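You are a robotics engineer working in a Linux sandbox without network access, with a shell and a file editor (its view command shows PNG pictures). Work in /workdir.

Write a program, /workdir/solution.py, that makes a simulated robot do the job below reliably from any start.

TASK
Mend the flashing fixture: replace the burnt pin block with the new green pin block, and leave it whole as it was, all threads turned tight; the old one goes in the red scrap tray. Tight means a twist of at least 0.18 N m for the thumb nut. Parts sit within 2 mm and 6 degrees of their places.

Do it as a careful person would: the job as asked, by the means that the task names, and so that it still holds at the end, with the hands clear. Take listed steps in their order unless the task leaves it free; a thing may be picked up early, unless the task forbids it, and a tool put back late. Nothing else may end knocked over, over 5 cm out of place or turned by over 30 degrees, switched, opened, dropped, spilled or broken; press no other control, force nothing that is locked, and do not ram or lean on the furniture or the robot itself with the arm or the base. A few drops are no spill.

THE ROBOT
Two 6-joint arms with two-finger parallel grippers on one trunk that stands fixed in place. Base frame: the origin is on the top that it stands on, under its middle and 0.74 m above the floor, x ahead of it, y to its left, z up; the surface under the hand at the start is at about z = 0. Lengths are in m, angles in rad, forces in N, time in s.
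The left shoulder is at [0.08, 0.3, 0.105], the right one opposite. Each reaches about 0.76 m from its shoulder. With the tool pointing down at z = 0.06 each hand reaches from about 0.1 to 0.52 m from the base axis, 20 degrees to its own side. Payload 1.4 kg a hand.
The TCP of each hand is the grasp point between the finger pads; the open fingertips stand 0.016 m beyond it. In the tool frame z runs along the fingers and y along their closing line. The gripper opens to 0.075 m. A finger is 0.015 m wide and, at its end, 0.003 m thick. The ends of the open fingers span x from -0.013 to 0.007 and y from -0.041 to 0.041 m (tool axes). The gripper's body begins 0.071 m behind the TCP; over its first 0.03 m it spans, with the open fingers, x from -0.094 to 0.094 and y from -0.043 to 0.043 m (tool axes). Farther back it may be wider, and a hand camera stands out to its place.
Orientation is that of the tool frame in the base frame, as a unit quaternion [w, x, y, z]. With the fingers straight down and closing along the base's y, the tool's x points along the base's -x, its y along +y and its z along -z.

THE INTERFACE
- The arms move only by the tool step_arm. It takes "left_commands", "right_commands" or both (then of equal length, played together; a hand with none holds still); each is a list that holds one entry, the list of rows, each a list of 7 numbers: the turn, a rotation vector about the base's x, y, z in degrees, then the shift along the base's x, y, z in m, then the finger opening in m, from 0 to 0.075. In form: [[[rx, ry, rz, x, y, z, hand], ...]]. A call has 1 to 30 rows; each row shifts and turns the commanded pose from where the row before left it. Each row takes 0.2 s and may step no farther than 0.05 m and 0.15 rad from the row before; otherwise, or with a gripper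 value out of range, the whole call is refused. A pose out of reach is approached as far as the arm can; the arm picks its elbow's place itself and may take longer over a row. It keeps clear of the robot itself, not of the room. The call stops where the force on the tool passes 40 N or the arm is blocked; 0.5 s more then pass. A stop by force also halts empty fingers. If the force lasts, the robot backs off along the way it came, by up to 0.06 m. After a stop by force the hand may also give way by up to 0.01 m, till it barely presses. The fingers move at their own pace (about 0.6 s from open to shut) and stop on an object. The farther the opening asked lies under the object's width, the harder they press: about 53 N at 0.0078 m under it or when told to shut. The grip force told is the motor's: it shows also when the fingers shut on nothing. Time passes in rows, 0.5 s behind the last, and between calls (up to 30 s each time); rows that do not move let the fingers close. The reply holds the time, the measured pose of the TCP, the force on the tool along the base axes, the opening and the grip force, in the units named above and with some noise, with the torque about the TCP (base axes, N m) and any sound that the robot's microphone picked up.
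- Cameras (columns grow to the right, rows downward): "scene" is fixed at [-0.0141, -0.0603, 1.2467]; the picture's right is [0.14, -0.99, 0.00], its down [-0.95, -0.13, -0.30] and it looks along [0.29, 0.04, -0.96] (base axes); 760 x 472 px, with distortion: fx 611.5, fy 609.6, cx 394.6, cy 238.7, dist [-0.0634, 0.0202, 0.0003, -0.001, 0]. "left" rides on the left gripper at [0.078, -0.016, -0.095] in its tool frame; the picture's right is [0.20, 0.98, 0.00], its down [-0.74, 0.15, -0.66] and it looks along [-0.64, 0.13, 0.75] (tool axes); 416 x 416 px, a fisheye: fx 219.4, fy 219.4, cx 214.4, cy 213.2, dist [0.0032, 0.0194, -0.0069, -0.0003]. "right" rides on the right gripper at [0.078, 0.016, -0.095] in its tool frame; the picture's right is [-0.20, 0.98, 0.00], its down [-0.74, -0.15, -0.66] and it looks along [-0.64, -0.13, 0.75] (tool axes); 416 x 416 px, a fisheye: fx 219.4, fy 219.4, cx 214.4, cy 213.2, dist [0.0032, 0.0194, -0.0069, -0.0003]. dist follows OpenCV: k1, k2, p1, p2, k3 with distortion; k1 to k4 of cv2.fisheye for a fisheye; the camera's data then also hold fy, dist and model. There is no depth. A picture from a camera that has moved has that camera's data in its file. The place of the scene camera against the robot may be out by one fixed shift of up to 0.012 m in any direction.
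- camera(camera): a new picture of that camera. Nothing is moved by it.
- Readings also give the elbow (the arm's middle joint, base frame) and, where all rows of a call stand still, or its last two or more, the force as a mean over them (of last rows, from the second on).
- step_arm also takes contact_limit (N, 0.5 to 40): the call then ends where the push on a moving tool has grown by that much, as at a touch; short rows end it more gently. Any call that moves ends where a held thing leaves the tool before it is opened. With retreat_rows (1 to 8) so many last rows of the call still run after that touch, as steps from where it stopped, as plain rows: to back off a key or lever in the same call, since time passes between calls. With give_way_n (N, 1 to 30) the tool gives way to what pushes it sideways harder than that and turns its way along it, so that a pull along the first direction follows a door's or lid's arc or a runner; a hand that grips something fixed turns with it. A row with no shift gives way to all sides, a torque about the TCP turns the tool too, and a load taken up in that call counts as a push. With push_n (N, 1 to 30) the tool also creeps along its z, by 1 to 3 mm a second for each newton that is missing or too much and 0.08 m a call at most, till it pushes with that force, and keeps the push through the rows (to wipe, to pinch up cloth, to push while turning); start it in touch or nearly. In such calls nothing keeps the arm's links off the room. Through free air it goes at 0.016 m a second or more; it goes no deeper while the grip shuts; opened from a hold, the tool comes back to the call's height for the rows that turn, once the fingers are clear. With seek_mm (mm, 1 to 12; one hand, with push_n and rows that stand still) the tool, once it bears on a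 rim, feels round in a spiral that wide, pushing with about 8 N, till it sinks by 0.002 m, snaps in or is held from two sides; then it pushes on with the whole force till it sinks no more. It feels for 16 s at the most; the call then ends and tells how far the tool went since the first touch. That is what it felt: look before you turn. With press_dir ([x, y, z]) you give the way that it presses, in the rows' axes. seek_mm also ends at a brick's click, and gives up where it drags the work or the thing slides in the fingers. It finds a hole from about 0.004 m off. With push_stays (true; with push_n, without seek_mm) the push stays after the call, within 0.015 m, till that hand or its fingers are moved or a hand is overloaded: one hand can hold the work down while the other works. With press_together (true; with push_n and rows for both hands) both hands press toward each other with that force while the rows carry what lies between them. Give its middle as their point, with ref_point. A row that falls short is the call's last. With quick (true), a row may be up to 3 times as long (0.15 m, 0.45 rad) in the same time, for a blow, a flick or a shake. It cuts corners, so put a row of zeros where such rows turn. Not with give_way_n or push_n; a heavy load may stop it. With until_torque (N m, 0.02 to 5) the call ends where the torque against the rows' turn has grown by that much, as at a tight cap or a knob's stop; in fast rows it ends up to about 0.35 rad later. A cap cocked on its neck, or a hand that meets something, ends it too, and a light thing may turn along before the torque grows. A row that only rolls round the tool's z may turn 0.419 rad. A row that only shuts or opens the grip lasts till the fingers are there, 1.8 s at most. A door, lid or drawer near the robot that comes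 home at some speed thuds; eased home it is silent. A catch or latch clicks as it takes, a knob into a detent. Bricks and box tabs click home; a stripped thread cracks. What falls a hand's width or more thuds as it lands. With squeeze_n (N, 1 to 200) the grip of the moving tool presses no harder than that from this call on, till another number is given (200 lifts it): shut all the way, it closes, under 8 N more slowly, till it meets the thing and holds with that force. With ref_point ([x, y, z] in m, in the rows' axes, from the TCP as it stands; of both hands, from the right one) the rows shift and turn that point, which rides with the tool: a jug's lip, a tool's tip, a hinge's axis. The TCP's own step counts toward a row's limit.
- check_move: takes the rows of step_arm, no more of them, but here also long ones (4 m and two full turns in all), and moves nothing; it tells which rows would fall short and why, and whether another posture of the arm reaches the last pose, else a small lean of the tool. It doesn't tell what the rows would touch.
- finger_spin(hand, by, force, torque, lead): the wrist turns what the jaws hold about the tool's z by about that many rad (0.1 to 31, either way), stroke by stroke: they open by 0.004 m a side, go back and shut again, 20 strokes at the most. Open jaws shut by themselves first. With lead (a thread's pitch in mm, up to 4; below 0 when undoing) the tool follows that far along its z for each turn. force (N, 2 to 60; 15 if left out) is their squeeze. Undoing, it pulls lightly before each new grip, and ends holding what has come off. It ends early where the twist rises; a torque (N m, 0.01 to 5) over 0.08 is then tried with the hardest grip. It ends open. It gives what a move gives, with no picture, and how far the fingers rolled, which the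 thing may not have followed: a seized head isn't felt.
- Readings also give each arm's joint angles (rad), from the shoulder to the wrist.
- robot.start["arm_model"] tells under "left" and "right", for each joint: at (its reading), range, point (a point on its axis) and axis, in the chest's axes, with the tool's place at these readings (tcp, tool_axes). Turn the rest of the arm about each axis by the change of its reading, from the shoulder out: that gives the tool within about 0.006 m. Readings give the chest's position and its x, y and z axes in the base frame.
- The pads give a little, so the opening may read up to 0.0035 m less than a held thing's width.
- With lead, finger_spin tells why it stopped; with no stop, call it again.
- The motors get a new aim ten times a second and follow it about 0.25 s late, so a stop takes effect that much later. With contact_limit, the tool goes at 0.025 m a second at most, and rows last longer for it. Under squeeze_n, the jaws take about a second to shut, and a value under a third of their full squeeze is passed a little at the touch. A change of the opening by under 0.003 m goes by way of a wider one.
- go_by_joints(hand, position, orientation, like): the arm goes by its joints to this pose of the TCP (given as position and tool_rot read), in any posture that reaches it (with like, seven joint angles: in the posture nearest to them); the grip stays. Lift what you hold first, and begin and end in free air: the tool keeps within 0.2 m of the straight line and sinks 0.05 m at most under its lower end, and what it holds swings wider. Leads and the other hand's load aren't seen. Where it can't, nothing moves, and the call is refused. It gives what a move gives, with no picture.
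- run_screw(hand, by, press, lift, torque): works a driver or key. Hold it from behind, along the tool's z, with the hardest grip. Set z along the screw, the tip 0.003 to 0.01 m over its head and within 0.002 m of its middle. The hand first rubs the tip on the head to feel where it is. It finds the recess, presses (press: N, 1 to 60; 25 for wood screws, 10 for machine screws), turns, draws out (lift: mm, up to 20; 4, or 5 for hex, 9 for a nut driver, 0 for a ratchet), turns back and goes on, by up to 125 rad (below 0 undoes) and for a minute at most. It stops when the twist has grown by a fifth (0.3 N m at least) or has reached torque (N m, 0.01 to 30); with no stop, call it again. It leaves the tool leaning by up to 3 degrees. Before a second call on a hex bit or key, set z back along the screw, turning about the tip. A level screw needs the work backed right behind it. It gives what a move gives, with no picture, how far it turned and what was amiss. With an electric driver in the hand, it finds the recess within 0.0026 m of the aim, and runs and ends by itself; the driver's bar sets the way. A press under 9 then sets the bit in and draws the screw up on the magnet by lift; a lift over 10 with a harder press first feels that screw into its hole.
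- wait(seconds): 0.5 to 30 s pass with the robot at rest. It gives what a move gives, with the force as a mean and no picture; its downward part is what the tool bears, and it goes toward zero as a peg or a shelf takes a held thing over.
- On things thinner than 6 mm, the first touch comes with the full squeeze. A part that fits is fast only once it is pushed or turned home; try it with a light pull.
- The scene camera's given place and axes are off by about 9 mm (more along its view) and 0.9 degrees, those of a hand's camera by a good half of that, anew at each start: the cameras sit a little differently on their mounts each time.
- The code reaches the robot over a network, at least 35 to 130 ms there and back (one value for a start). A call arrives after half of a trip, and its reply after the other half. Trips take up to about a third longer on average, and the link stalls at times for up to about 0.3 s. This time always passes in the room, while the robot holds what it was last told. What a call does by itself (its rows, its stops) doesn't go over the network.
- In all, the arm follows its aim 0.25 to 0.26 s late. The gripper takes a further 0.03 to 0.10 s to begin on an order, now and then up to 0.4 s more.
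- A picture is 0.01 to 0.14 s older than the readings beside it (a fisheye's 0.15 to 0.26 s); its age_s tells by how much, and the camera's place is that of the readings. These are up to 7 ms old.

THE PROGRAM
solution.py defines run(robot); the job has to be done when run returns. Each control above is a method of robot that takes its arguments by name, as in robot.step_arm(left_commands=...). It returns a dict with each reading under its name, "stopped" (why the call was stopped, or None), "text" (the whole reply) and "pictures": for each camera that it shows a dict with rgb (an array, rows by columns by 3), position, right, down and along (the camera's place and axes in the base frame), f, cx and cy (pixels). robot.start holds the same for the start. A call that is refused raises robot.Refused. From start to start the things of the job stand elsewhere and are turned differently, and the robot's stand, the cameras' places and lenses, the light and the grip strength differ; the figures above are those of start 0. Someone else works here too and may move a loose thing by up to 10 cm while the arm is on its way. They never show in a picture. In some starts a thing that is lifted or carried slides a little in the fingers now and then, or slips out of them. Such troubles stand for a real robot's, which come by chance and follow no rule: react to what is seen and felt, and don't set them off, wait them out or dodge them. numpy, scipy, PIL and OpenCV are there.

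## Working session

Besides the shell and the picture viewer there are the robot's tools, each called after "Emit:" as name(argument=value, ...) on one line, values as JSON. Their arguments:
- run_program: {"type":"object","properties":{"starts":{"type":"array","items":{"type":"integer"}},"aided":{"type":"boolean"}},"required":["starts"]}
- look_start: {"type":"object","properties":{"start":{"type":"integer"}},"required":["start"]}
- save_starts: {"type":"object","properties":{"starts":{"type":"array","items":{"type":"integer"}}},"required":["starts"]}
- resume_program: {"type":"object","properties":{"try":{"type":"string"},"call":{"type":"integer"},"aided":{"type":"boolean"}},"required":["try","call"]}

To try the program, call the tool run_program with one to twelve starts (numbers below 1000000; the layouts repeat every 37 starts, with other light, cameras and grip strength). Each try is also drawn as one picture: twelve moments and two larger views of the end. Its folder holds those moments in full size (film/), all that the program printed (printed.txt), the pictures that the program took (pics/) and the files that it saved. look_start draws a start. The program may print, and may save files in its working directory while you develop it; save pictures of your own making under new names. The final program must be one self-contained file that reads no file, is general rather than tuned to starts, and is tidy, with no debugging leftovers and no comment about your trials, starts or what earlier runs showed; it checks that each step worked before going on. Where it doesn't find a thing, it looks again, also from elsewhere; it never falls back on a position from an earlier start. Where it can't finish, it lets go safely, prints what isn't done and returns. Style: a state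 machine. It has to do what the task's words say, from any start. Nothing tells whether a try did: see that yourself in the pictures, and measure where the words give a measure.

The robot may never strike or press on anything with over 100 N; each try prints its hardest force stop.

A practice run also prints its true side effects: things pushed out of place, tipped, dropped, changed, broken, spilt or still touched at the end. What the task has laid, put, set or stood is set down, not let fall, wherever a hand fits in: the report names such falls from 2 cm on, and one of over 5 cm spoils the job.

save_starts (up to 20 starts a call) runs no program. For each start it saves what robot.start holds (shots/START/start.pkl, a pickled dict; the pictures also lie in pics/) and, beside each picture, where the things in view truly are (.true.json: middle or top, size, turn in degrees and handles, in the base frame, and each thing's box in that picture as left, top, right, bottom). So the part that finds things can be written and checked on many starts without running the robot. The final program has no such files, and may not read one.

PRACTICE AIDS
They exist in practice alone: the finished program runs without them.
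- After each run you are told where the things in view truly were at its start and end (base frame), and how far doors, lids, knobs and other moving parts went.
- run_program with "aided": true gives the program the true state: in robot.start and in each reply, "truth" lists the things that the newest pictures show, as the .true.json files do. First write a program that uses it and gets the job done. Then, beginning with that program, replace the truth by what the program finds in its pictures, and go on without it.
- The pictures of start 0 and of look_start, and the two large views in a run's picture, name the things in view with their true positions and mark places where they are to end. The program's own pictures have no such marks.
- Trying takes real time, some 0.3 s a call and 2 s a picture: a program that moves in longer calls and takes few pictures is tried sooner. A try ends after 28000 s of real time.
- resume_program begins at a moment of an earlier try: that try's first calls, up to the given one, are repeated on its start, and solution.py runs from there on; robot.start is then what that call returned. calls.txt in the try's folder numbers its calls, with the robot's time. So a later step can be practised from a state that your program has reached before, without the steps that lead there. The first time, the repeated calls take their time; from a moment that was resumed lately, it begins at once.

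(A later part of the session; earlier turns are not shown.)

```bash
cd /workdir/dev/src; cat a_geometry.py b_shapes.py
```

```text
from collections import Counter, namedtuple
from contextlib import suppress

import cv2
import numpy as np
from scipy.ndimage import gaussian_filter1d
from scipy.spatial.transform import Rotation

# ---------------------------------------------------------------- geometry

DOWN = np.diag([-1.0, 1.0, -1.0])  # tool pointing down, closing along y
UP = np.array([0.0, 0.0, 1.0])
DEG = np.pi / 180


class Trouble(Exception):
    """A step did not come out as it should."""


def rot(vector):
    return Rotation.from_rotvec(vector).as_matrix()


def rotvec(matrix):
    return Rotation.from_matrix(matrix).as_rotvec()


def rot_z(angle):
    return rot(UP * angle)


def pose(position=(0, 0, 0), turn=None):
    result = np.eye(4)
    result[:3, 3] = position
    if turn is not None:
        result[:3, :3] = turn
    return result


def flat_pose(x, y, z=0.0, yaw=0.0):
    return pose((x, y, z), rot_z(yaw))


def inv(frame):
    return pose(-frame[:3, :3].T @ frame[:3, 3], frame[:3, :3].T)


def apply(frame, points):
    return np.asarray(points) @ frame[:3, :3].T + frame[:3, 3]


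def moved(frame, step):
    """The frame shifted by step[:3] and turned about its own origin by step[3:]."""
    return pose(frame[:3, 3] + step[:3], rot(step[3:]) @ frame[:3, :3])


def raised(frame, height):
    return pose(UP * height) @ frame


def gap(goal, frame):
    """The step that takes frame to goal."""
    return np.r_[goal[:3, 3] - frame[:3, 3], rotvec(goal[:3, :3] @ frame[:3, :3].T)]


def yaw_of(frame):
    return np.arctan2(frame[1, 0] - frame[0, 1], frame[0, 0] + frame[1, 1])


def tilt_of(frame):
    return np.arccos(np.clip(frame[2, 2], -1, 1))


def levelled(frame, z):
    return flat_pose(frame[0, 3], frame[1, 3], z, yaw_of(frame))


def wrap(angle, period=2 * np.pi):
    return (angle + period / 2) % period - period / 2


def norm(vectors):
    return np.linalg.norm(vectors, axis=-1)


def unit(vectors):
    return vectors / (norm(vectors)[..., None] + 1e-12)


def squared_up(matrix):
    u, _, vt = np.linalg.svd(matrix)
    return u @ vt


def spread(*sigmas):
    """Covariance of a step, from three shifts in mm and three turns in degrees."""
    return np.diag((np.array(sigmas) * np.repeat([1e-3, DEG], 3)) ** 2)


# ---------------------------------------------------------------- shapes

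class Box:
    """An upright box in a part's frame. Its edges are looked for only if it has a hue."""

    def __init__(self, hue, half, z0, z1, at=(0, 0), bevel=0.0):
        self.hue, self.bevel = hue, bevel
        self.lo = np.array([at[0] - half[0], at[1] - half[1], z0])
        self.hi = np.array([at[0] + half[0], at[1] + half[1], z1])
        axes, rows = np.eye(3), []
        for k in range(3):
            i, j = (k + 1) % 3, (k + 2) % 3
            count = max(2, round((self.hi[k] - self.lo[k]) / 0.002))
            for si, sj in ((-1, -1), (-1, 1), (1, -1), (1, 1)):
                corner = np.where(axes[i] * si + axes[j] * sj > 0, self.hi, self.lo)
                for t in np.arange(1, count) / count:
                    point = corner + axes[k] * t * (self.hi[k] - self.lo[k])
                    rows.append((point, axes[k], axes[i] * si, axes[j] * sj))
        self.samples = [np.array(column) for column in zip(*rows)]

    def edges(self, eye):
        return facing_edges(eye, *self.samples, self.bevel)

    def hides(self, eye, points, grow):
        way = points - eye
        way[np.abs(way) < 1e-9] = 1e-9
        a, b = (self.lo - grow - eye) / way, (self.hi + grow - eye) / way
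        enter, leave = np.minimum(a, b).max(1), np.maximum(a, b).min(1)
        return (enter < leave) & (enter < 1) & (leave > 0)

    def distance(self, points):
        return norm(np.maximum(np.maximum(self.lo - points, points - self.hi), 0))


class Tub(Box):
    """A box that is open at the top."""

    def __init__(self, hue, half, height, wall):
        super().__init__(hue, (half, half), 0, height, bevel=wall)
        self.walls = [Box(None, np.roll((wall / 2, half), k), 0, height, np.roll((side * (half - wall / 2), 0), k))
                      for k in (0, 1) for side in (-1, 1)]

    def hides(self, eye, points, grow):
        return np.any([wall.hides(eye, points, grow) for wall in self.walls], axis=0)

    def distance(self, points):
        return np.min([wall.distance(points) for wall in self.walls], axis=0)


class Cylinder:
    """An upright cylinder in a part's frame."""

    def __init__(self, hue, radius, z0, z1, at=(0, 0)):
        self.hue, self.radius, self.z0, self.z1 = hue, radius, z0, z1
        self.at = np.array([at[0], at[1], 0.0])
        out = circle(max(12, int(2 * np.pi * radius / 0.0015)))
        ring, ups = self.at + out * radius, np.tile(UP, (len(out), 1))
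        out = np.vstack([out, out])
        self.samples = [np.vstack([ring + UP * z1, ring + UP * z0]), np.cross(UP, out), out,
                        np.vstack([ups, -ups])]

    def edges(self, eye):
        found = [facing_edges(eye, *self.samples, 0.0)]
        side = (eye - self.at)[:2]
        heights = np.arange(self.z0 + 0.001, self.z1 - 0.0005, 0.002)
        if norm(side) > 2 * self.radius:
            for sign in (-1, 1):
                angle = np.arctan2(side[1], side[0]) + sign * np.arccos(self.radius / norm(side))
                out = np.tile([np.cos(angle), np.sin(angle), 0], (len(heights), 1))
                found.append((self.at + out * self.radius + np.outer(heights, UP),
                              np.tile(UP, (len(heights), 1)), out, np.ones(len(heights), bool)))
        return [np.concatenate(column) for column in zip(*found)]

    def hides(self, eye, points, grow):
        way, eye = points - eye, eye - self.at
        way[np.abs(way) < 1e-9] = 1e-9
        a, b = (self.z0 - grow - eye[2]) / way[:, 2], (self.z1 + grow - eye[2]) / way[:, 2]
        enter, leave = np.maximum(np.minimum(a, b), 0), np.minimum(np.maximum(a, b), 1)
        nearest = np.clip(-(way[:, :2] @ eye[:2]) / (way[:, :2] ** 2).sum(1), enter, leave)
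        return (enter < leave) & (norm(eye[:2] + nearest[:, None] * way[:, :2]) < self.radius + grow)

    def distance(self, points):
        return np.hypot(np.maximum(norm((points - self.at)[:, :2]) - self.radius, 0),
                        np.maximum(np.maximum(self.z0 - points[:, 2], points[:, 2] - self.z1), 0))


def circle(count):
    angles = np.linspace(0, 2 * np.pi, count, endpoint=False)
    return np.column_stack([np.cos(angles), np.sin(angles), np.zeros(count)])


def facing_edges(eye, points, along, face_a, face_b, bevel):
    """Edge points that face the eye: place, direction, outward normal, whether on the outline."""
    view = unit(eye - points)
    a, b = (view * face_a).sum(1), (view * face_b).sum(1)
    out = unit(np.cross(along, view))
    out *= np.sign((out * (face_a + face_b)).sum(1))[:, None]
    rim = (a > 0) != (b > 0)
    keep = rim | ((a > 0.15) & (b > 0.15))
    points = points + bevel * (np.where(rim[:, None], out, unit(face_a + face_b)) - face_a - face_b)
    return points[keep], along[keep], out[keep], rim[keep]


# Each shape is a list of solids around its own foot; the fixture's long side runs along y.
STUD_Y, STUD_TOP = 0.056, 0.071
BASE = [Box("blue", (0.045, 0.08), 0, 0.018, bevel=0.0015), Box(None, (0.012, 0.102), 0, 0.004),
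        Box("not blue", (0.0248, 0.0248), 0.018, 0.022),
        *(Cylinder(hue, radius, z0, z1, (0, y)) for y in (-STUD_Y, STUD_Y) for hue, radius, z0, z1 in
          ((None, 0.008, 0.018, 0.03), ("not blue", 0.008, 0.0339, 0.034), (None, 0.003, 0.034, STUD_TOP)))]
PLATE = [Box("tan", (0.025, 0.072), 0, 0.006)]
BRIDGE = [Box("red", (0.011, 0.07), 0.0093, 0.019, bevel=0.0005),
          *(Box(None, (0.01, 0.003), 0, 0.008, (0, y)) for y in (-0.066, 0.066))]
NUT = [Cylinder("brass", 0.0128, 0.004, 0.014)]
BOARD = [Cylinder("white", 0.0175, 0.0027, 0.0028), Box("tape", (0.0075, 0.0033), 0.003, 0.008, (0.0012, 0.0105)),
         Box(None, (0.0075, 0.0102), 0.003, 0.008, (0.001, -0.003)), Cylinder(None, 0.0045, 0.003, 0.007, (-0.0105, 0))]
NEW_BLOCK = [Box("green", (0.021, 0.021), 0, 0.015)]
OLD_BLOCK = [Box("brown", (0.021, 0.021), 0, 0.015)]
TRAY = [Tub("red", 0.055, 0.028, 0.003)]
POLE = np.array([0.03, 0.0])  # the foot of the scene camera's pole

# A finger in the tool frame: z, x of its far edge, its thickness. The near edge is straight.
FINGER = np.array([[0.016, -0.0057, 0.0026], [0.0, -0.0202, 0.0055], [-0.012, -0.0312, 0.0077],
                   [-0.025, -0.0429, 0.0132], [-0.05, -0.0655, 0.0237], [-0.06, -0.074, 0.026]])
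FINGER_NEAR = 0.0057
FINGER_TIP = 0.016
FINGER_REACH = 0.017  # from the TCP to where the fingertips touch


def finger_edges(z, opening, side):
    """Points at heights z on a finger's outer, near and far edge."""
    far, thick = (np.interp(-z, -FINGER[:, 0], FINGER[:, k]) for k in (1, 2))
    slope = np.clip(0.002 - z, 0, None) * 0.062
    near = np.full(len(z), FINGER_NEAR)
    return [np.column_stack([x, side * (opening / 2 + y), z])
            for x, y in ((near, thick), (near, slope), (far, slope))]


def hand_points(opening):
    """Points in the tool frame that enclose the fingers, the gripper's body and its camera."""
    heights = np.arange(FINGER_REACH, -0.06, -0.004)
    points = []
    for side in (-1, 1):
        outer, near, _ = finger_edges(heights, opening, side)
        back = np.interp(heights, (-0.044, FINGER_REACH), (-0.094, -0.008))
        for edge in (outer, near):
            points += [edge + np.outer(share * (back - FINGER_NEAR), (1, 0, 0)) for share in (0, 0.5, 1)]
        points.append([[-0.094, side * 0.05, -0.071], [0.01, side * 0.05, -0.071], [0.1, side * 0.03, -0.075]])
    return np.vstack(points)


def shape_points(shape):
    return np.vstack([solid.samples[0][::2] for solid in shape])


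def clearance(points, parts):
    """The least distance between the points and the parts, given as (shape, frame)."""
    return min((solid.distance(apply(inv(frame), points)).min(initial=1)
                for shape, frame in parts for solid in shape), default=1)
```

```bash
cd /workdir/dev/src; cat c_pictures.py
```

```text
# ---------------------------------------------------------------- pictures

# Hue angle, its tolerance and the least saturation, in white-balanced log colour.
HUES = {"blue": (140, 45, 0.12), "tan": (-75, 35, 0.2), "brass": (-70, 35, 0.2),
        "tape": (-78, 30, 0.4), "brown": (-60, 40, 0.15), "red": (-5, 35, 0.35), "green": (-150, 35, 0.3)}
CELL = 0.002
BENCH_CELLS = np.stack(np.meshgrid(np.arange(0.06, 0.56, CELL), np.arange(-0.44, 0.44, CELL), [0.0],
                                   indexing="ij"), -1)[:, :, 0]


class Picture:
    """One picture with its lens, balanced on the grey of the bench mat."""

    def __init__(self, shot):
        self.rgb = np.asarray(shot["rgb"])
        self.size = np.array(self.rgb.shape[1::-1])
        self.focal = np.array([shot["f"], shot.get("fy", shot["f"])])
        self.centre = np.array([shot["cx"], shot["cy"]])
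        self.dist = np.array(shot.get("dist", np.zeros(5)), float)
        self.fisheye = shot.get("model") == "fisheye"
        self.told = pose(shot["position"],
                         squared_up(np.column_stack([shot["right"], shot["down"], shot["along"]])))
        self.camera = self.told
        self.pixels = np.stack(np.meshgrid(*map(np.arange, self.size)), -1)
        self.clear = ((self.pixels > 1) & (self.pixels < self.size - 2)).all(-1)
        if self.fisheye:
            self.clear &= norm(self.pixels - self.centre) < 1.04 * self.focal[0]
        self.image = self.rgb.astype(np.float32) / self.mat_colour().astype(np.float32)
        logs = np.log(cv2.GaussianBlur(self.image, (0, 0), 0.7) + 0.06)
        self.chroma = logs[..., [0, 2]] - logs[..., 1:2]
        self.maps = {}
        self.carried = []  # the load in the fingers, as (shape, frame)
        self.oriented = False  # whether the camera's place was checked on the fixture

    def mat_colour(self):
        pixels = self.pixels[::4, ::4][self.clear[::4, ::4]]
        spots = self.on_plane(pixels, 0.0)
        colours = cv2.blur(self.rgb, (3, 3))[pixels[:, 1], pixels[:, 0]] + 1.0
        keep = ((spots[:, 0] > 0) & (spots[:, 0] < 0.43) & (np.abs(spots[:, 1]) < 0.45)
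                & (colours.min(1) > 45) & (colours.max(1) < 245))
        colours = colours[keep] if keep.sum() > 50 else colours
        chroma = np.log(colours[:, [0, 2]] / colours[:, 1:2])
        mode = np.median(chroma, 0)
        for width in (0.2, 0.1, 0.05):
            weights = np.exp(-0.5 * (norm(chroma - mode) / width) ** 2) + 1e-9
            mode = np.average(chroma, 0, weights)
        return np.average(colours[:, 1], 0, weights) * np.exp([mode[0], 0, mode[1]])

    def project(self, points):
        """Pixels of points given in the camera's frame."""
        x, y, z, k = points[..., 0], points[..., 1], points[..., 2], self.dist
        if self.fisheye:
            radius = np.hypot(x, y) + 1e-12
            angle = np.minimum(np.arctan2(radius, z), 1.5)
            q = angle * angle
            gain = angle * (1 + q * (k[0] + q * (k[1] + q * (k[2] + q * k[3])))) / radius
            return np.stack([x * gain, y * gain], -1) * self.focal + self.centre
        x, y = x / z, y / z
        q = x * x + y * y
        gain = 1 + q * (k[0] + q * (k[1] + q * k[4]))
        return np.stack([x * gain + 2 * k[2] * x * y + k[3] * (q + 2 * x * x),
                         y * gain + 2 * k[3] * x * y + k[2] * (q + 2 * y * y)], -1) * self.focal + self.centre

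    def where(self, points):
        """Pixels of points given on the bench."""
        return self.project(apply(inv(self.camera), points))

    def on_plane(self, pixels, z):
        """Where the rays through these pixels meet the level plane at height z."""
        aim = goal = (pixels - self.centre) / self.focal
        for _ in range(6):
            angle = norm(aim)[..., None]
            rays = np.concatenate([unit(aim) * np.sin(angle), np.cos(angle)] if self.fisheye
                                  else [aim, np.ones_like(angle)], -1)
            aim = aim + goal - (self.project(rays) - self.centre) / self.focal
        rays = rays @ self.camera[:3, :3].T
        return self.camera[:3, 3] + rays * (z - self.camera[2, 3]) / np.minimum(rays[..., 2:], -1e-3)

    def mask_hand(self, mount, opening):
        """Leave out the pixels that the hand covers."""
        covered = np.zeros(self.clear.shape, np.uint8)
        for side in (-1, 1):
            pixels = self.project(apply(inv(mount), finger_edges(FINGER[:, 0], opening, side)))
            for k in range(len(FINGER) - 1):
                corners = np.round(pixels[:, k:k + 2].reshape(-1, 2)).astype(np.int32)
                cv2.fillConvexPoly(covered, cv2.convexHull(corners), 1)
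        body = [[FINGER_NEAR, y, -0.058] for y in np.linspace(-0.2, 0.2, 21)]
        line = self.project(apply(inv(mount), body))
        line = np.vstack([line, [[2000, 2000], [-2000, 2000]]])
        cv2.fillPoly(covered, [np.round(line).astype(np.int32)], 1)
        self.clear &= cv2.dilate(covered, np.ones((3, 3))) == 0

    def hue(self, name):
        """How surely each pixel has this colour, from 0 to 1."""
        if name not in self.maps:
            if name == "white":
                least = self.image.min(2)
                sure = (np.clip((least / (cv2.GaussianBlur(least, (0, 0), 15) + 0.02) - 1.05) / 0.25, 0, 1)
                        * np.clip(2 - norm(self.chroma) / 0.15, 0, 1))
            elif name == "not blue":
                sure = 1 - self.hue("blue")
            else:
                middle, tolerance, least = HUES[name]
                off = np.abs(wrap(np.arctan2(self.chroma[..., 1], self.chroma[..., 0]) / DEG - middle, 360))
                sure = np.clip((tolerance - off) / 15 + 0.5, 0, 1) * np.clip(norm(self.chroma) / least - 0.5, 0, 1)
            if name == "brass":
                sure = np.maximum(sure, np.clip((self.rgb[..., :2].min(-1) - 225.0) / 20, 0, 1))
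            self.maps[name] = sure.astype(np.float32)
        return self.maps[name]

    def sees(self, pixels):
        index = np.clip(np.round(pixels), 0, self.size - 1).astype(int)
        return self.clear[index[..., 1], index[..., 0]]


def sample(image, pixels):
    pixels = np.clip(pixels, -1, 5000).astype(np.float32)
    return cv2.remap(image, pixels[..., 0], pixels[..., 1], cv2.INTER_LINEAR, borderMode=cv2.BORDER_REPLICATE)


def hidden(eye, points, parts, skip=None):
    """Which points lie behind one of the parts, given as (shape, frame)."""
    result = np.zeros(len(points), bool)
    for shape, frame in parts:
        back = inv(frame)
        for solid in shape:
            if solid is not skip:
                result |= solid.hides(apply(back, eye), apply(back, points), 0.0008)
    return result


def outline(eye, parts, others=()):
    """Edge points of the parts that can be seen from eye, with their colours."""
    found = []
    for index, (shape, frame) in enumerate(parts):
        rest = list(parts[:index]) + list(parts[index + 1:]) + list(others)
        for solid in shape:
            if solid.hue:
                points, along, out, rim = solid.edges(apply(inv(frame), eye))
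                points = apply(frame, points)
                ahead = points + unit(eye - points) * 0.003
                keep = ~(hidden(eye, ahead, rest) | hidden(eye, ahead, [(shape, frame)], solid))
                found.append((points[keep], along[keep] @ frame[:3, :3].T, out[keep] @ frame[:3, :3].T,
                              rim[keep], np.full(keep.sum(), solid.hue)))
    return [np.concatenate(column) for column in zip(*found)]


def across(picture, frame, points, along, out):
    """Pixels of edge points, and their outward normals in the picture."""
    pixels = picture.project(apply(frame, points))
    tangent = picture.project(apply(frame, points + along * 1e-4)) - pixels
    normals = unit(tangent[:, ::-1] * [-1, 1])
    outward = picture.project(apply(frame, points + out * 1e-4)) - pixels
    return pixels, normals * np.where((normals * outward).sum(1) < 0, -1, 1)[:, None]


def best_peaks(offsets, slope, merit, reach):
    """The best peak of each profile of slopes, to a fraction of a pixel, and its score."""
    middle = slope[:, 6:-6]
    score = merit * (middle >= slope[:, 5:-7]) * (middle > slope[:, 7:-5]) * (middle > 0.02)
    score = score * np.minimum(middle / 0.15, 1) * np.exp(-0.5 * (offsets[6:-6] / reach) ** 2)
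    rows, best = np.arange(len(score)), score.argmax(1)
    a, b, c = (slope[rows, best + k] for k in (5, 6, 7))
    fraction = np.clip(0.25 * (a - c) / np.minimum(a - 2 * b + c, -1e-9), -0.5, 0.5)
    return offsets[best + 6] + fraction, score[rows, best]


def find_edges(picture, pixels, normals, rim, hues, reach):
    """How far along its normal each edge really lies, and how well it shows."""
    offsets = np.arange(-reach - 3, reach + 3.01, 0.5)
    lines = pixels[:, None] + offsets[:, None] * normals[:, None]
    change = gaussian_filter1d(sample(picture.image, lines), 1.2, axis=1, order=1) * 2
    light = change.mean(2)
    slope = np.sqrt(light ** 2 + 3 * ((change - light[..., None]) ** 2).mean(2))
    own = np.zeros(slope.shape)
    for hue in set(hues):
        own[hues == hue] = sample(picture.hue(hue), lines[hues == hue])
    inside, outside = (own[:, 2:-10] + own[:, 3:-9]) / 2, (own[:, 10:-2] + own[:, 9:-3]) / 2
    merit = (0.1 + inside) * np.where(rim[:, None], 1.15 - outside, 0.5 * (0.15 + outside))
    return best_peaks(offsets, slope, merit * picture.sees(lines[:, 2:-10]) * picture.sees(lines[:, 10:-2]), reach)


def adjust(picture, place, step, prior, points, normals, goal, score, reach):
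    """Robust least squares on the step that brings the points onto their edges."""
    def errors(x):
        return (picture.project(apply(place(x), points)) * normals).sum(1) - goal

    error = errors(step)
    slopes = np.column_stack([(errors(step + 1e-5 * axis) - error) / 1e-5 for axis in np.eye(6)])
    stiffness = np.linalg.inv(prior)
    for width in reach * np.array([1, 0.6, 0.4, 0.3, 0.25, 0.25]):
        weights = np.minimum(3 * score, 1) / (1 + (error / width) ** 2) ** 2 / (0.5 * reach ** 2)
        information = slopes.T @ (slopes * weights[:, None]) + stiffness
        step = step - np.linalg.solve(information, slopes.T @ (weights * error) + stiffness @ step)
        error = errors(step)
    return step, np.linalg.inv(information), (np.abs(error) < 1) & (score > 0.05)


class Fit:
    """The step, within the prior, that lays the parts' edges on those of the picture.

    place(step) is the parts' frame in the camera's. quality is the share of the outline in
    view that was met, count the number of its points.
    """

    def __init__(self, picture, place, prior, parts, others=(), step=None, reaches=(6, 4, 3, 2, 2)):
        self.step = np.zeros(6) if step is None else step
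        self.covariance, self.quality, self.count = prior, 0.0, 0
        for reach in reaches:
            frame = place(self.step)
            points, along, out, rim, hues = outline(inv(frame)[:3, 3], parts, others)
            pixels, normals = across(picture, frame, points, along, out)
            keep = (picture.sees(pixels + 2 * normals) & picture.sees(pixels - 2 * normals) & (rim | (reach <= 3)))
            points, pixels, normals, rim, hues = (x[keep] for x in (points, pixels, normals, rim, hues))
            if rim.sum() < 10:
                self.quality, self.count = 0.0, 0
                return
            shift, score = find_edges(picture, pixels, normals, rim, hues, reach)
            self.step, self.covariance, met = adjust(picture, place, self.step, prior, points, normals,
                                                     (pixels * normals).sum(1) + shift, score, reach)
            self.quality, self.count = met[rim].mean(), int(rim.sum())
        self.pixels, self.met = picture.project(apply(place(self.step), points)), met


def best_fit(picture, place, prior, parts, others, guess):
    """The fit from the expected place or, if that is poor, the best of several; guess() gives a step."""
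    fit = Fit(picture, place, prior, parts, others)
    if fit.quality < 0.8:
        fit = max(fit, Fit(picture, place, prior, parts, others, guess()), key=lambda f: f.quality)
    if 0.3 < fit.quality < 0.88:
        nudges = 0.002 * np.vstack([np.eye(6)[:2], -np.eye(6)[:2]])
        fit = max(fit, *(Fit(picture, place, prior, parts, others, fit.step + nudge, (2, 2, 2)) for nudge in nudges),
                  key=lambda f: f.quality)
    return fit


def search(picture, frame, parts, reach, yaws, others=(), grain=0.002):
    """The place near frame, on its level, where the parts' colours fit best: score and frame."""
    ticks = np.arange(-reach, reach + 1e-6, grain)
    shifts = np.array([[x, y, 0] for x in ticks for y in ticks])
    eye, best = picture.camera[:3, 3], (-1.0, frame)
    for yaw in yaws:
        turned = moved(frame, np.r_[0, 0, 0, UP * yaw])
        points, _, out, rim, hues = outline(eye, [(shape, turned @ at) for shape, at in parts], others)
        total, count = np.zeros(len(shifts)), np.zeros(len(shifts))
        for hue in set(hues[rim]):
            pick = np.flatnonzero(rim & (hues == hue))[::max(1, rim.sum() // 60)]
            inner, outer = (picture.where(points[pick] + side * 1.2 * grain * out[pick] + shifts[:, None])
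                            for side in (-1, 1))
            seen = picture.sees(inner) & picture.sees(outer)
            total += (seen * (sample(picture.hue(hue), inner) - sample(picture.hue(hue), outer))).sum(1)
            count += (0.25 + 0.75 * seen).sum(1)
        scores = total / np.maximum(count, 1)
        if scores.max() > best[0]:
            best = (scores.max(), pose(shifts[scores.argmax()]) @ turned)
    return best


def blobs(picture, hue, z, least, most, others=()):
    """Middles of the patches of this colour over the bench whose area (m²) lies in the range."""
    cells = BENCH_CELLS + UP * z
    pixels = picture.where(cells)
    patch = (sample(picture.hue(hue), pixels) > 0.5) & picture.sees(pixels)
    patch[patch] = ~hidden(picture.camera[:3, 3], cells[patch], others)
    patch = cv2.morphologyEx(patch.astype(np.uint8), cv2.MORPH_OPEN, np.ones((2, 2)))
    _, _, stats, middles = cv2.connectedComponentsWithStats(patch)
    return [cells[0, 0] + CELL * np.array([middles[k, 1], middles[k, 0], 0])
            for k in np.argsort(-stats[:, 4]) if k and least < stats[k, 4] * CELL ** 2 < most]


def bare_cells(picture, others):
    """Which cells of the bench the picture shows, and which of them are bare mat."""
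    eye, pixels = picture.camera[:3, 3], picture.where(BENCH_CELLS)
    seen = picture.sees(pixels) & (norm(BENCH_CELLS - eye) < 1.8 * eye[2])
    seen[seen] = ~hidden(eye, BENCH_CELLS[seen], others)
    light = sample(cv2.GaussianBlur(picture.image.mean(2), (0, 0), 0.7), pixels)
    around = cv2.medianBlur(np.clip(light * 100, 0, 255).astype(np.uint8), 21) / 100
    return seen, ((norm(sample(picture.chroma, pixels)) < 0.16) & (light > 0.3)
                  & (light < 1.35 * around) & (light > 0.6 * around))


def coloured_cells(picture, others):
    """Which cells of the bench show a patch of colour, well away from the parts."""
    seen = cv2.erode(bare_cells(picture, others)[0].astype(np.uint8), np.ones((7, 7)))
    coloured = norm(sample(picture.chroma, picture.where(BENCH_CELLS))) > 0.25
    return cv2.morphologyEx(seen * coloured, cv2.MORPH_OPEN, np.ones((3, 3))) > 0


def fit_mount(picture, mount, opening):
    """The camera's true place in the tool frame, from the fingers' outline; None if unclear."""
    def place(x):
        return inv(mount) @ moved(np.eye(4), x)

    heights = np.arange(0.015, -0.04, -0.002)
    points, along, out = [], [], []
    for side in (-1, 1):
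        edges, beyond = finger_edges(heights, opening, side), finger_edges(heights + 1e-4, opening, side)
        for k, sign in ((0, 1), (2, -1)):
            points += list(edges[k])
            along += list(unit(beyond[k] - edges[k]))
            out += [[0, side * sign, 0]] * len(heights)
        points += [[FINGER_NEAR, side * (opening / 2 + 0.0012), FINGER_TIP]] * 4
        along += [[0, 1, 0]] * 4
        out += [[0, 0, 1]] * 4
    points, along, out = np.array(points), np.array(along), np.array(out)
    grey, step = picture.image.mean(2), np.zeros(6)
    for reach in (30, 20, 12, 8, 5, 3, 2, 2):
        pixels, normals = across(picture, place(step), points, along, out)
        offsets = np.arange(-reach - 3, reach + 3.01, 0.5)
        lines = sample(grey, pixels[:, None] + offsets[:, None] * normals[:, None])
        slope = gaussian_filter1d(lines, 1.2, axis=1, order=1) * 2
        shift, score = best_peaks(offsets, slope, np.clip((0.8 - lines[:, 1:-11]) / 0.3, 0, 1), reach)
        step, _, met = adjust(picture, place, step, spread(6, 6, 6, 0.3, 0.3, 0.3), points, normals,
                              (pixels * normals).sum(1) + shift, score, reach)
    return inv(place(step)) if met.mean() > 0.7 else None
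```

```bash
cd /workdir/dev/src; cat d_arm.py
```

```text
# ---------------------------------------------------------------- arms

class Chain:
    """Kinematics of one arm, in the base frame."""

    def __init__(self, start, hand):
        model = start["arm_model"][hand]
        chest = pose(start["chest position"], squared_up(np.array(start["chest axes"]).T))
        used = norm(np.array(model["axis"])) > 0.5
        self.zero, self.limits = np.array(model["at"])[used], np.array(model["range"])[used]
        self.limits[2, 0] = 0.68  # with a straighter elbow the arm no longer follows its commands
        self.points = apply(chest, np.array(model["point"])[used])
        self.axes = unit(np.array(model["axis"])[used] @ chest[:3, :3].T)
        self.tool = chest @ pose(model["tcp"], squared_up(np.array(model["tool_axes"]).T))

    def forward(self, joints):
        """The tool's frame and its Jacobian."""
        frame, axes, points = np.eye(4), [], []
        for point, axis, turn in zip(self.points, self.axes, rot(self.axes * (joints - self.zero)[:, None])):
            axes.append(frame[:3, :3] @ axis)
            points.append(apply(frame, point))
            frame = frame @ pose(point - turn @ point, turn)
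        frame = frame @ self.tool
        return frame, np.vstack([np.cross(axes, frame[:3, 3] - np.array(points)).T, np.array(axes).T])

    def bearing(self, position):
        way = position[:2] - self.points[0, :2]
        return np.arctan2(way[1], way[0])

    def heading(self, tool):
        """The tool's turn about the vertical, counted so that the wrist never has to pass its stop."""
        bearing = self.bearing(tool[:3, 3])
        return bearing + wrap(yaw_of(tool[:3, :3] @ DOWN) - bearing)

    def between(self, start, goal, pace, turn):
        """Tool frames from start to goal, at most pace and turn apart."""
        ends = []
        for frame in (start, goal):
            yaw = self.heading(frame)
            ends.append(np.r_[frame[:3, 3], yaw, rotvec(frame[:3, :3] @ DOWN @ rot_z(-yaw))])
        way = ends[1] - ends[0]
        count = int(np.ceil(max(norm(way[:3]) / pace, (abs(way[3]) + norm(way[4:])) / turn, 1)))
        return [pose(x[:3], rot(x[4:]) @ rot_z(x[3]) @ DOWN) for x in np.linspace(*ends, count + 1)]

    def solve(self, tool):
        """Joint angles for this tool frame, and whether they reach it."""
        joints, bearing = self.zero.copy(), self.bearing(tool[:3, 3])
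        joints[0] = bearing * self.axes[0, 2]
        joints[5] = (self.heading(tool) - bearing) * self.axes[5, 2]
        for _ in range(25):
            frame, jacobian = self.forward(joints)
            error = gap(tool, frame)
            if np.abs(error).max() < 1e-4:
                return joints, True
            step = np.linalg.solve(jacobian.T @ jacobian + 1e-5 * np.eye(6), jacobian.T @ error)
            joints = joints + step * min(1, 0.4 / np.abs(step).max())
        return joints, False

    def slack(self, tool):
        """How far the joints stay from their stops; below zero if out of reach."""
        joints, reached = self.solve(tool)
        return min((joints - self.limits[:, 0]).min(), (self.limits[:, 1] - joints).min()) if reached else -1.0


def tool_at(position, yaw, lean=0.0):
    """A tool frame that points down, turned by yaw and leaning away from its camera by lean."""
    return pose(position, rot_z(yaw) @ rot([0, -lean, 0]) @ DOWN)


class Link:
    """The robot and its newest readings."""

    def __init__(self, robot):
        self.robot, self.reply = robot, robot.start

    def call(self, name, **arguments):
        try:
            self.reply = getattr(self.robot, name)(**arguments)
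        except self.robot.Refused as refusal:
            raise Trouble(f"{name} was refused: {refusal}")
        return self.reply

    def shot(self, camera):
        return self.robot.camera(camera=camera)["pictures"][camera]


class Arm:
    """One arm. It learns from its pictures how far the true tool lies from the readings."""

    # The error is that of six joint offsets, a fixed shift, and a part that changes as it moves.
    WANDER = spread(1.8, 1.8, 1.8, 0.5, 0.5, 0.5)
    PLAY = spread(0.6, 0.6, 0.6, 0.2, 0.2, 0.2)
    SPARE = 0.009  # the least that the fingers open beyond a thing's width

    def __init__(self, link, hand):
        start = link.robot.start
        self.link, self.hand = link, hand
        self.side = 1 if hand == "left" else -1
        self.chain = Chain(start, hand)
        self.home = self.aim = self.last_look = self.reading()
        self.opening = 0.075
        self.load = self.grip = None  # the part in the fingers, and how it was taken
        self.hold = self.first_hold = None  # its frame in the tool's, now and at first
        self.mount = inv(self.reading()) @ Picture(start["pictures"][hand]).told
        self.state = np.zeros(15)
        self.doubt = np.diag(np.r_[np.array([1, 0.7, 0.7, 2.5, 2.5, 2.5]) * DEG, 0.02, 0.02, 0.003, np.zeros(6)] ** 2)
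        self.doubt[9:, 9:] = self.WANDER

    def read(self, name):
        return np.array(self.link.reply[f"{self.hand}_{name}"], float)

    def reading(self):
        return pose(self.read("position"), Rotation.from_quat(np.roll(self.read("tool_rot"), -1)).as_matrix())

    def error_map(self, reading):
        jacobian = self.chain.forward(self.chain.solve(reading)[0])[1]
        return np.hstack([jacobian, np.eye(6)[:, :3], np.eye(6)])

    def kept(self, reading):
        """How much of the error seen in the last picture still holds at this reading."""
        step = gap(reading, self.last_look)
        return np.exp(-norm(step[:3]) / 0.25 - norm(step[3:]) / 2.0)

    def error(self, reading):
        return self.error_map(reading) @ (self.state * np.repeat([1, self.kept(reading)], [9, 6]))

    def tool(self):
        """The best guess of where the tool truly is."""
        reading = self.reading()
        return moved(reading, self.error(reading))

    def reading_for(self, tool):
        reading = tool
        for _ in range(2):
            reading = moved(tool, -self.error(reading))
        return reading

    def slack(self, tool):
        return self.chain.slack(self.reading_for(tool))

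    def reachable(self, tool, margin=1.5 * DEG):
        """The tool frame, leaning outward as little as is needed to reach it; None if out of reach."""
        bearing = self.chain.bearing(tool[:3, 3])
        for lean in np.r_[0:8:1.5, 9:41:3] * DEG:
            leaning = moved(tool, np.array([0, 0, 0, np.sin(bearing), -np.cos(bearing), 0]) * lean)
            if self.slack(leaning) > margin:
                return leaning
        return None

    def path(self, start, goal, turn=0.26):
        """Tool frames that it can reach, along the straight way from start to goal."""
        frames = [self.reachable(frame) for frame in self.chain.between(start, goal, 0.02, turn)]
        if any(frame is None for frame in frames[1:]):
            raise Trouble(f"the way is out of the {self.hand} arm's reach")
        return [start] + frames[1:]

    # Looking

    def find_mount(self):
        """Measure where the camera sits, from the fingers in its picture; tells whether it could."""
        mount = fit_mount(Picture(self.link.shot(self.hand)), self.mount, float(self.read("opening")))
        if mount is not None:
            self.mount = mount
        return mount is not None

    def look(self):
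        """A picture from the hand, with the camera's place as well as it is known."""
        reading, keep = self.reading(), self.kept(self.reading())
        fade = np.repeat([1, keep], [9, 6])
        self.state, self.doubt = self.state * fade, self.doubt * np.outer(fade, fade)
        self.doubt[9:, 9:] += (1 - keep ** 2) * self.WANDER + self.PLAY
        self.last_look = reading
        picture = Picture(self.link.shot(self.hand))
        picture.mask_hand(self.mount, float(self.read("opening")))
        picture.camera = self.tool() @ self.mount
        return picture

    def tool_doubt(self):
        errors = self.error_map(self.reading())
        return errors @ self.doubt @ errors.T

    def take_bearings(self, picture, parts, others=(), least=0.55):
        """Correct the tool's place by parts whose places are known."""
        tool, prior = self.tool(), self.tool_doubt()

        def place(step):
            return inv(moved(tool, step) @ self.mount)

        def guess():
            reach, middle = np.clip(3.5 * np.sqrt(prior[0, 0] + prior[1, 1]), 0.008, 0.05), parts[0][1]
            _, seen = search(picture, middle, [(shape, inv(middle) @ at) for shape, at in parts], reach,
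                             np.array([-3, 0, 3]) * DEG, others)
            return gap(middle @ inv(seen) @ tool, tool)

        fit = best_fit(picture, place, prior, parts, others, guess)
        fit.good = fit.quality >= least and fit.count >= 30
        if fit.good:
            gain = self.doubt @ self.error_map(self.reading()).T @ np.linalg.inv(prior)
            self.state = self.state + gain @ fit.step
            self.doubt = self.doubt - gain @ (prior - fit.covariance) @ gain.T
            picture.camera = self.tool() @ self.mount
        return fit

    def find_hold(self, picture):
        """Measure how the load sits in the fingers; tells whether it could."""
        def place(step):
            return inv(self.mount) @ moved(self.first_hold, step)

        prior, parts = spread(2, 0.4, 2, 0.5, 2.5, 0.5), [(self.load.shape, np.eye(4))]
        last = gap(self.hold, self.first_hold)
        fit = Fit(picture, place, prior, parts, step=last, reaches=(4, 3, 2, 2))
        if fit.quality < 0.8:
            slides = [np.array([x, 0, z, 0, pivot * DEG, 0]) for x in (-0.004, 0, 0.004)
                      for z in (0, 0.004) for pivot in (-8, 0, 8)]
            other = max((Fit(picture, place, 4 * prior, parts, step=last + slide) for slide in slides),
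                        key=lambda f: f.quality)
            if other.quality > fit.quality + 0.1:
                fit = other
        if fit.quality >= 0.6:
            self.hold = moved(self.first_hold, fit.step)
        return fit.quality >= 0.6

    def carried(self):
        """The load as a list of (shape, frame)."""
        return [(self.load.shape, self.tool() @ self.hold)] if self.load else []

    def present_grip(self):
        return self.grip._replace(tool=inv(self.hold))

    # Moving

    def call(self, name, **arguments):
        reply = self.link.call(name, **arguments)
        if self.load and self.read("opening") < self.grip.width - 0.006:
            self.load.frame, self.load, self.aim = self.tool() @ self.hold, None, self.reading()
            raise Trouble("it slipped out of the fingers")
        return reply

    def play(self, steps, **options):
        """Run rows, given as steps; returns why they ended early, or None."""
        for first in range(0, len(steps), 30):
            rows = [[*map(float, step[3:] / DEG), *map(float, step[:3]), float(self.opening)]
                    for step in steps[first:first + 30]]
            reply = self.call("step_arm", **{f"{self.hand}_commands": [rows]}, **options)
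            if reply["stopped"] or "out of reach" in reply["text"]:
                self.aim = self.reading()
                return reply["stopped"] or "out of reach"
            for step in steps[first:first + 30]:
                self.aim = moved(self.aim, step)
        return None

    def steps(self, readings, pace):
        frames = [frame for a, b in zip([self.aim] + readings, readings)
                  for frame in self.chain.between(a, b, pace, min(0.13, 8 * pace))[1:]]
        return [gap(after, before) for before, after in zip([self.aim] + frames, frames)]

    def try_move(self, *tools, pace=0.025, **options):
        """Go through these true tool frames; returns why it ended early, or None."""
        return self.play(self.steps([self.reading_for(tool) for tool in tools], pace) + [np.zeros(6)], **options)

    def move(self, *tools, **options):
        why = self.try_move(*tools, **options)
        if why:
            raise Trouble(f"the {self.hand} arm did not get through: {why}")

    def roll(self, start, end, **options):
        """Wait for the fingers to get to their opening, then turn briskly on the spot."""
        readings = [self.reading_for(frame) for frame in self.path(start, end, 0.35)[1:]]
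        steps = [gap(after, before) for before, after in zip([self.aim] + readings, readings)]
        why = self.play([np.zeros(6), *steps, np.zeros(6)], quick=True, **options)
        if why:
            raise Trouble(f"the {self.hand} wrist did not get round: {why}")

    def settle(self, tool, within=0.0008):
        """Work the tool onto this frame against the joints' friction."""
        goal = self.reading_for(tool)
        if norm(gap(goal, self.aim)[:3]) > 0.003:
            self.move(tool, pace=0.008)
        for _ in range(4):
            error = gap(goal, self.reading())
            if norm(error[:3]) < within and norm(error[3:5]) < DEG and abs(error[5]) < 0.5 * DEG:
                break
            if norm(error[:3]) > 0.012:
                raise Trouble(f"the {self.hand} hand is held off its place")
            self.play(self.steps([moved(self.aim, 0.7 * error)], 0.01))
        self.aim = goal

    def lower(self, tool, expected, most=13):
        """Go down towards this frame till the tool bears on something; tells whether it does.

        Friction can pass for a touch, so one above the expected height must take a push of most.
        """
        limit, goal = 4, self.reading_for(tool)
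        for _ in range(12):
            before = self.tool()[2, 3]
            why = self.try_move(tool, pace=0.002, contact_limit=limit)
            if why == "out of reach":
                raise Trouble(f"the {self.hand} arm cannot reach down there")
            if not why:
                return False
            self.aim = raised(goal, self.aim[2, 3] - goal[2, 3])
            if before - self.tool()[2, 3] < 0.0007:
                if before < expected or limit >= most:
                    break
                limit += 3
        return True

    def jiggle(self, tool):
        """Ease off and come down again, swaying about this frame's line so that the load finds its opening."""
        start, frames = raised(tool, self.tool()[2, 3] + 0.003 - tool[2, 3]), []
        for k in range(28):
            sway, way = 0.0028 * np.sin(k * np.pi / 3), 0.26 * k
            frames.append(moved(start, np.array([sway * np.cos(way), sway * np.sin(way), -0.0002 * k,
                                                 0, 0, np.sin(0.7 * k) * DEG])))
        self.move(*frames, raised(start, -0.0056))

    def draw(self, tool):
        """Pull the load up to this frame; tells whether it came."""
        for _ in range(6):
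            before = self.tool()[2, 3]
            why = self.try_move(*self.path(self.tool(), tool)[1:], pace=0.004, contact_limit=14)
            if not why or self.tool()[2, 3] - before < 0.001:
                break
        return tool[2, 3] - self.tool()[2, 3] < 0.0055

    def sink_to(self, z):
        """The tool frame straight under the present one, at this height."""
        tool = self.tool()
        return raised(tool, z - tool[2, 3])

    def open(self, opening):
        self.load, self.opening = None, min(opening, 0.075)
        self.play([np.zeros(6)] * 3)

    def shut(self, squeeze):
        """Shut the fingers; returns the opening at which they stop."""
        self.opening = 0.0
        self.play([np.zeros(6)] * 6, squeeze_n=squeeze)
        return float(self.read("opening"))

    def take(self, part, grip, hold):
        self.load, self.grip, self.hold, self.first_hold = part, grip, hold, hold

    def release(self):
        """Take the push off the load, and let go of it."""
        self.play([np.r_[0.0012 * UP, 0, 0, 0]])
        self.open(self.grip.width + self.SPARE)
```

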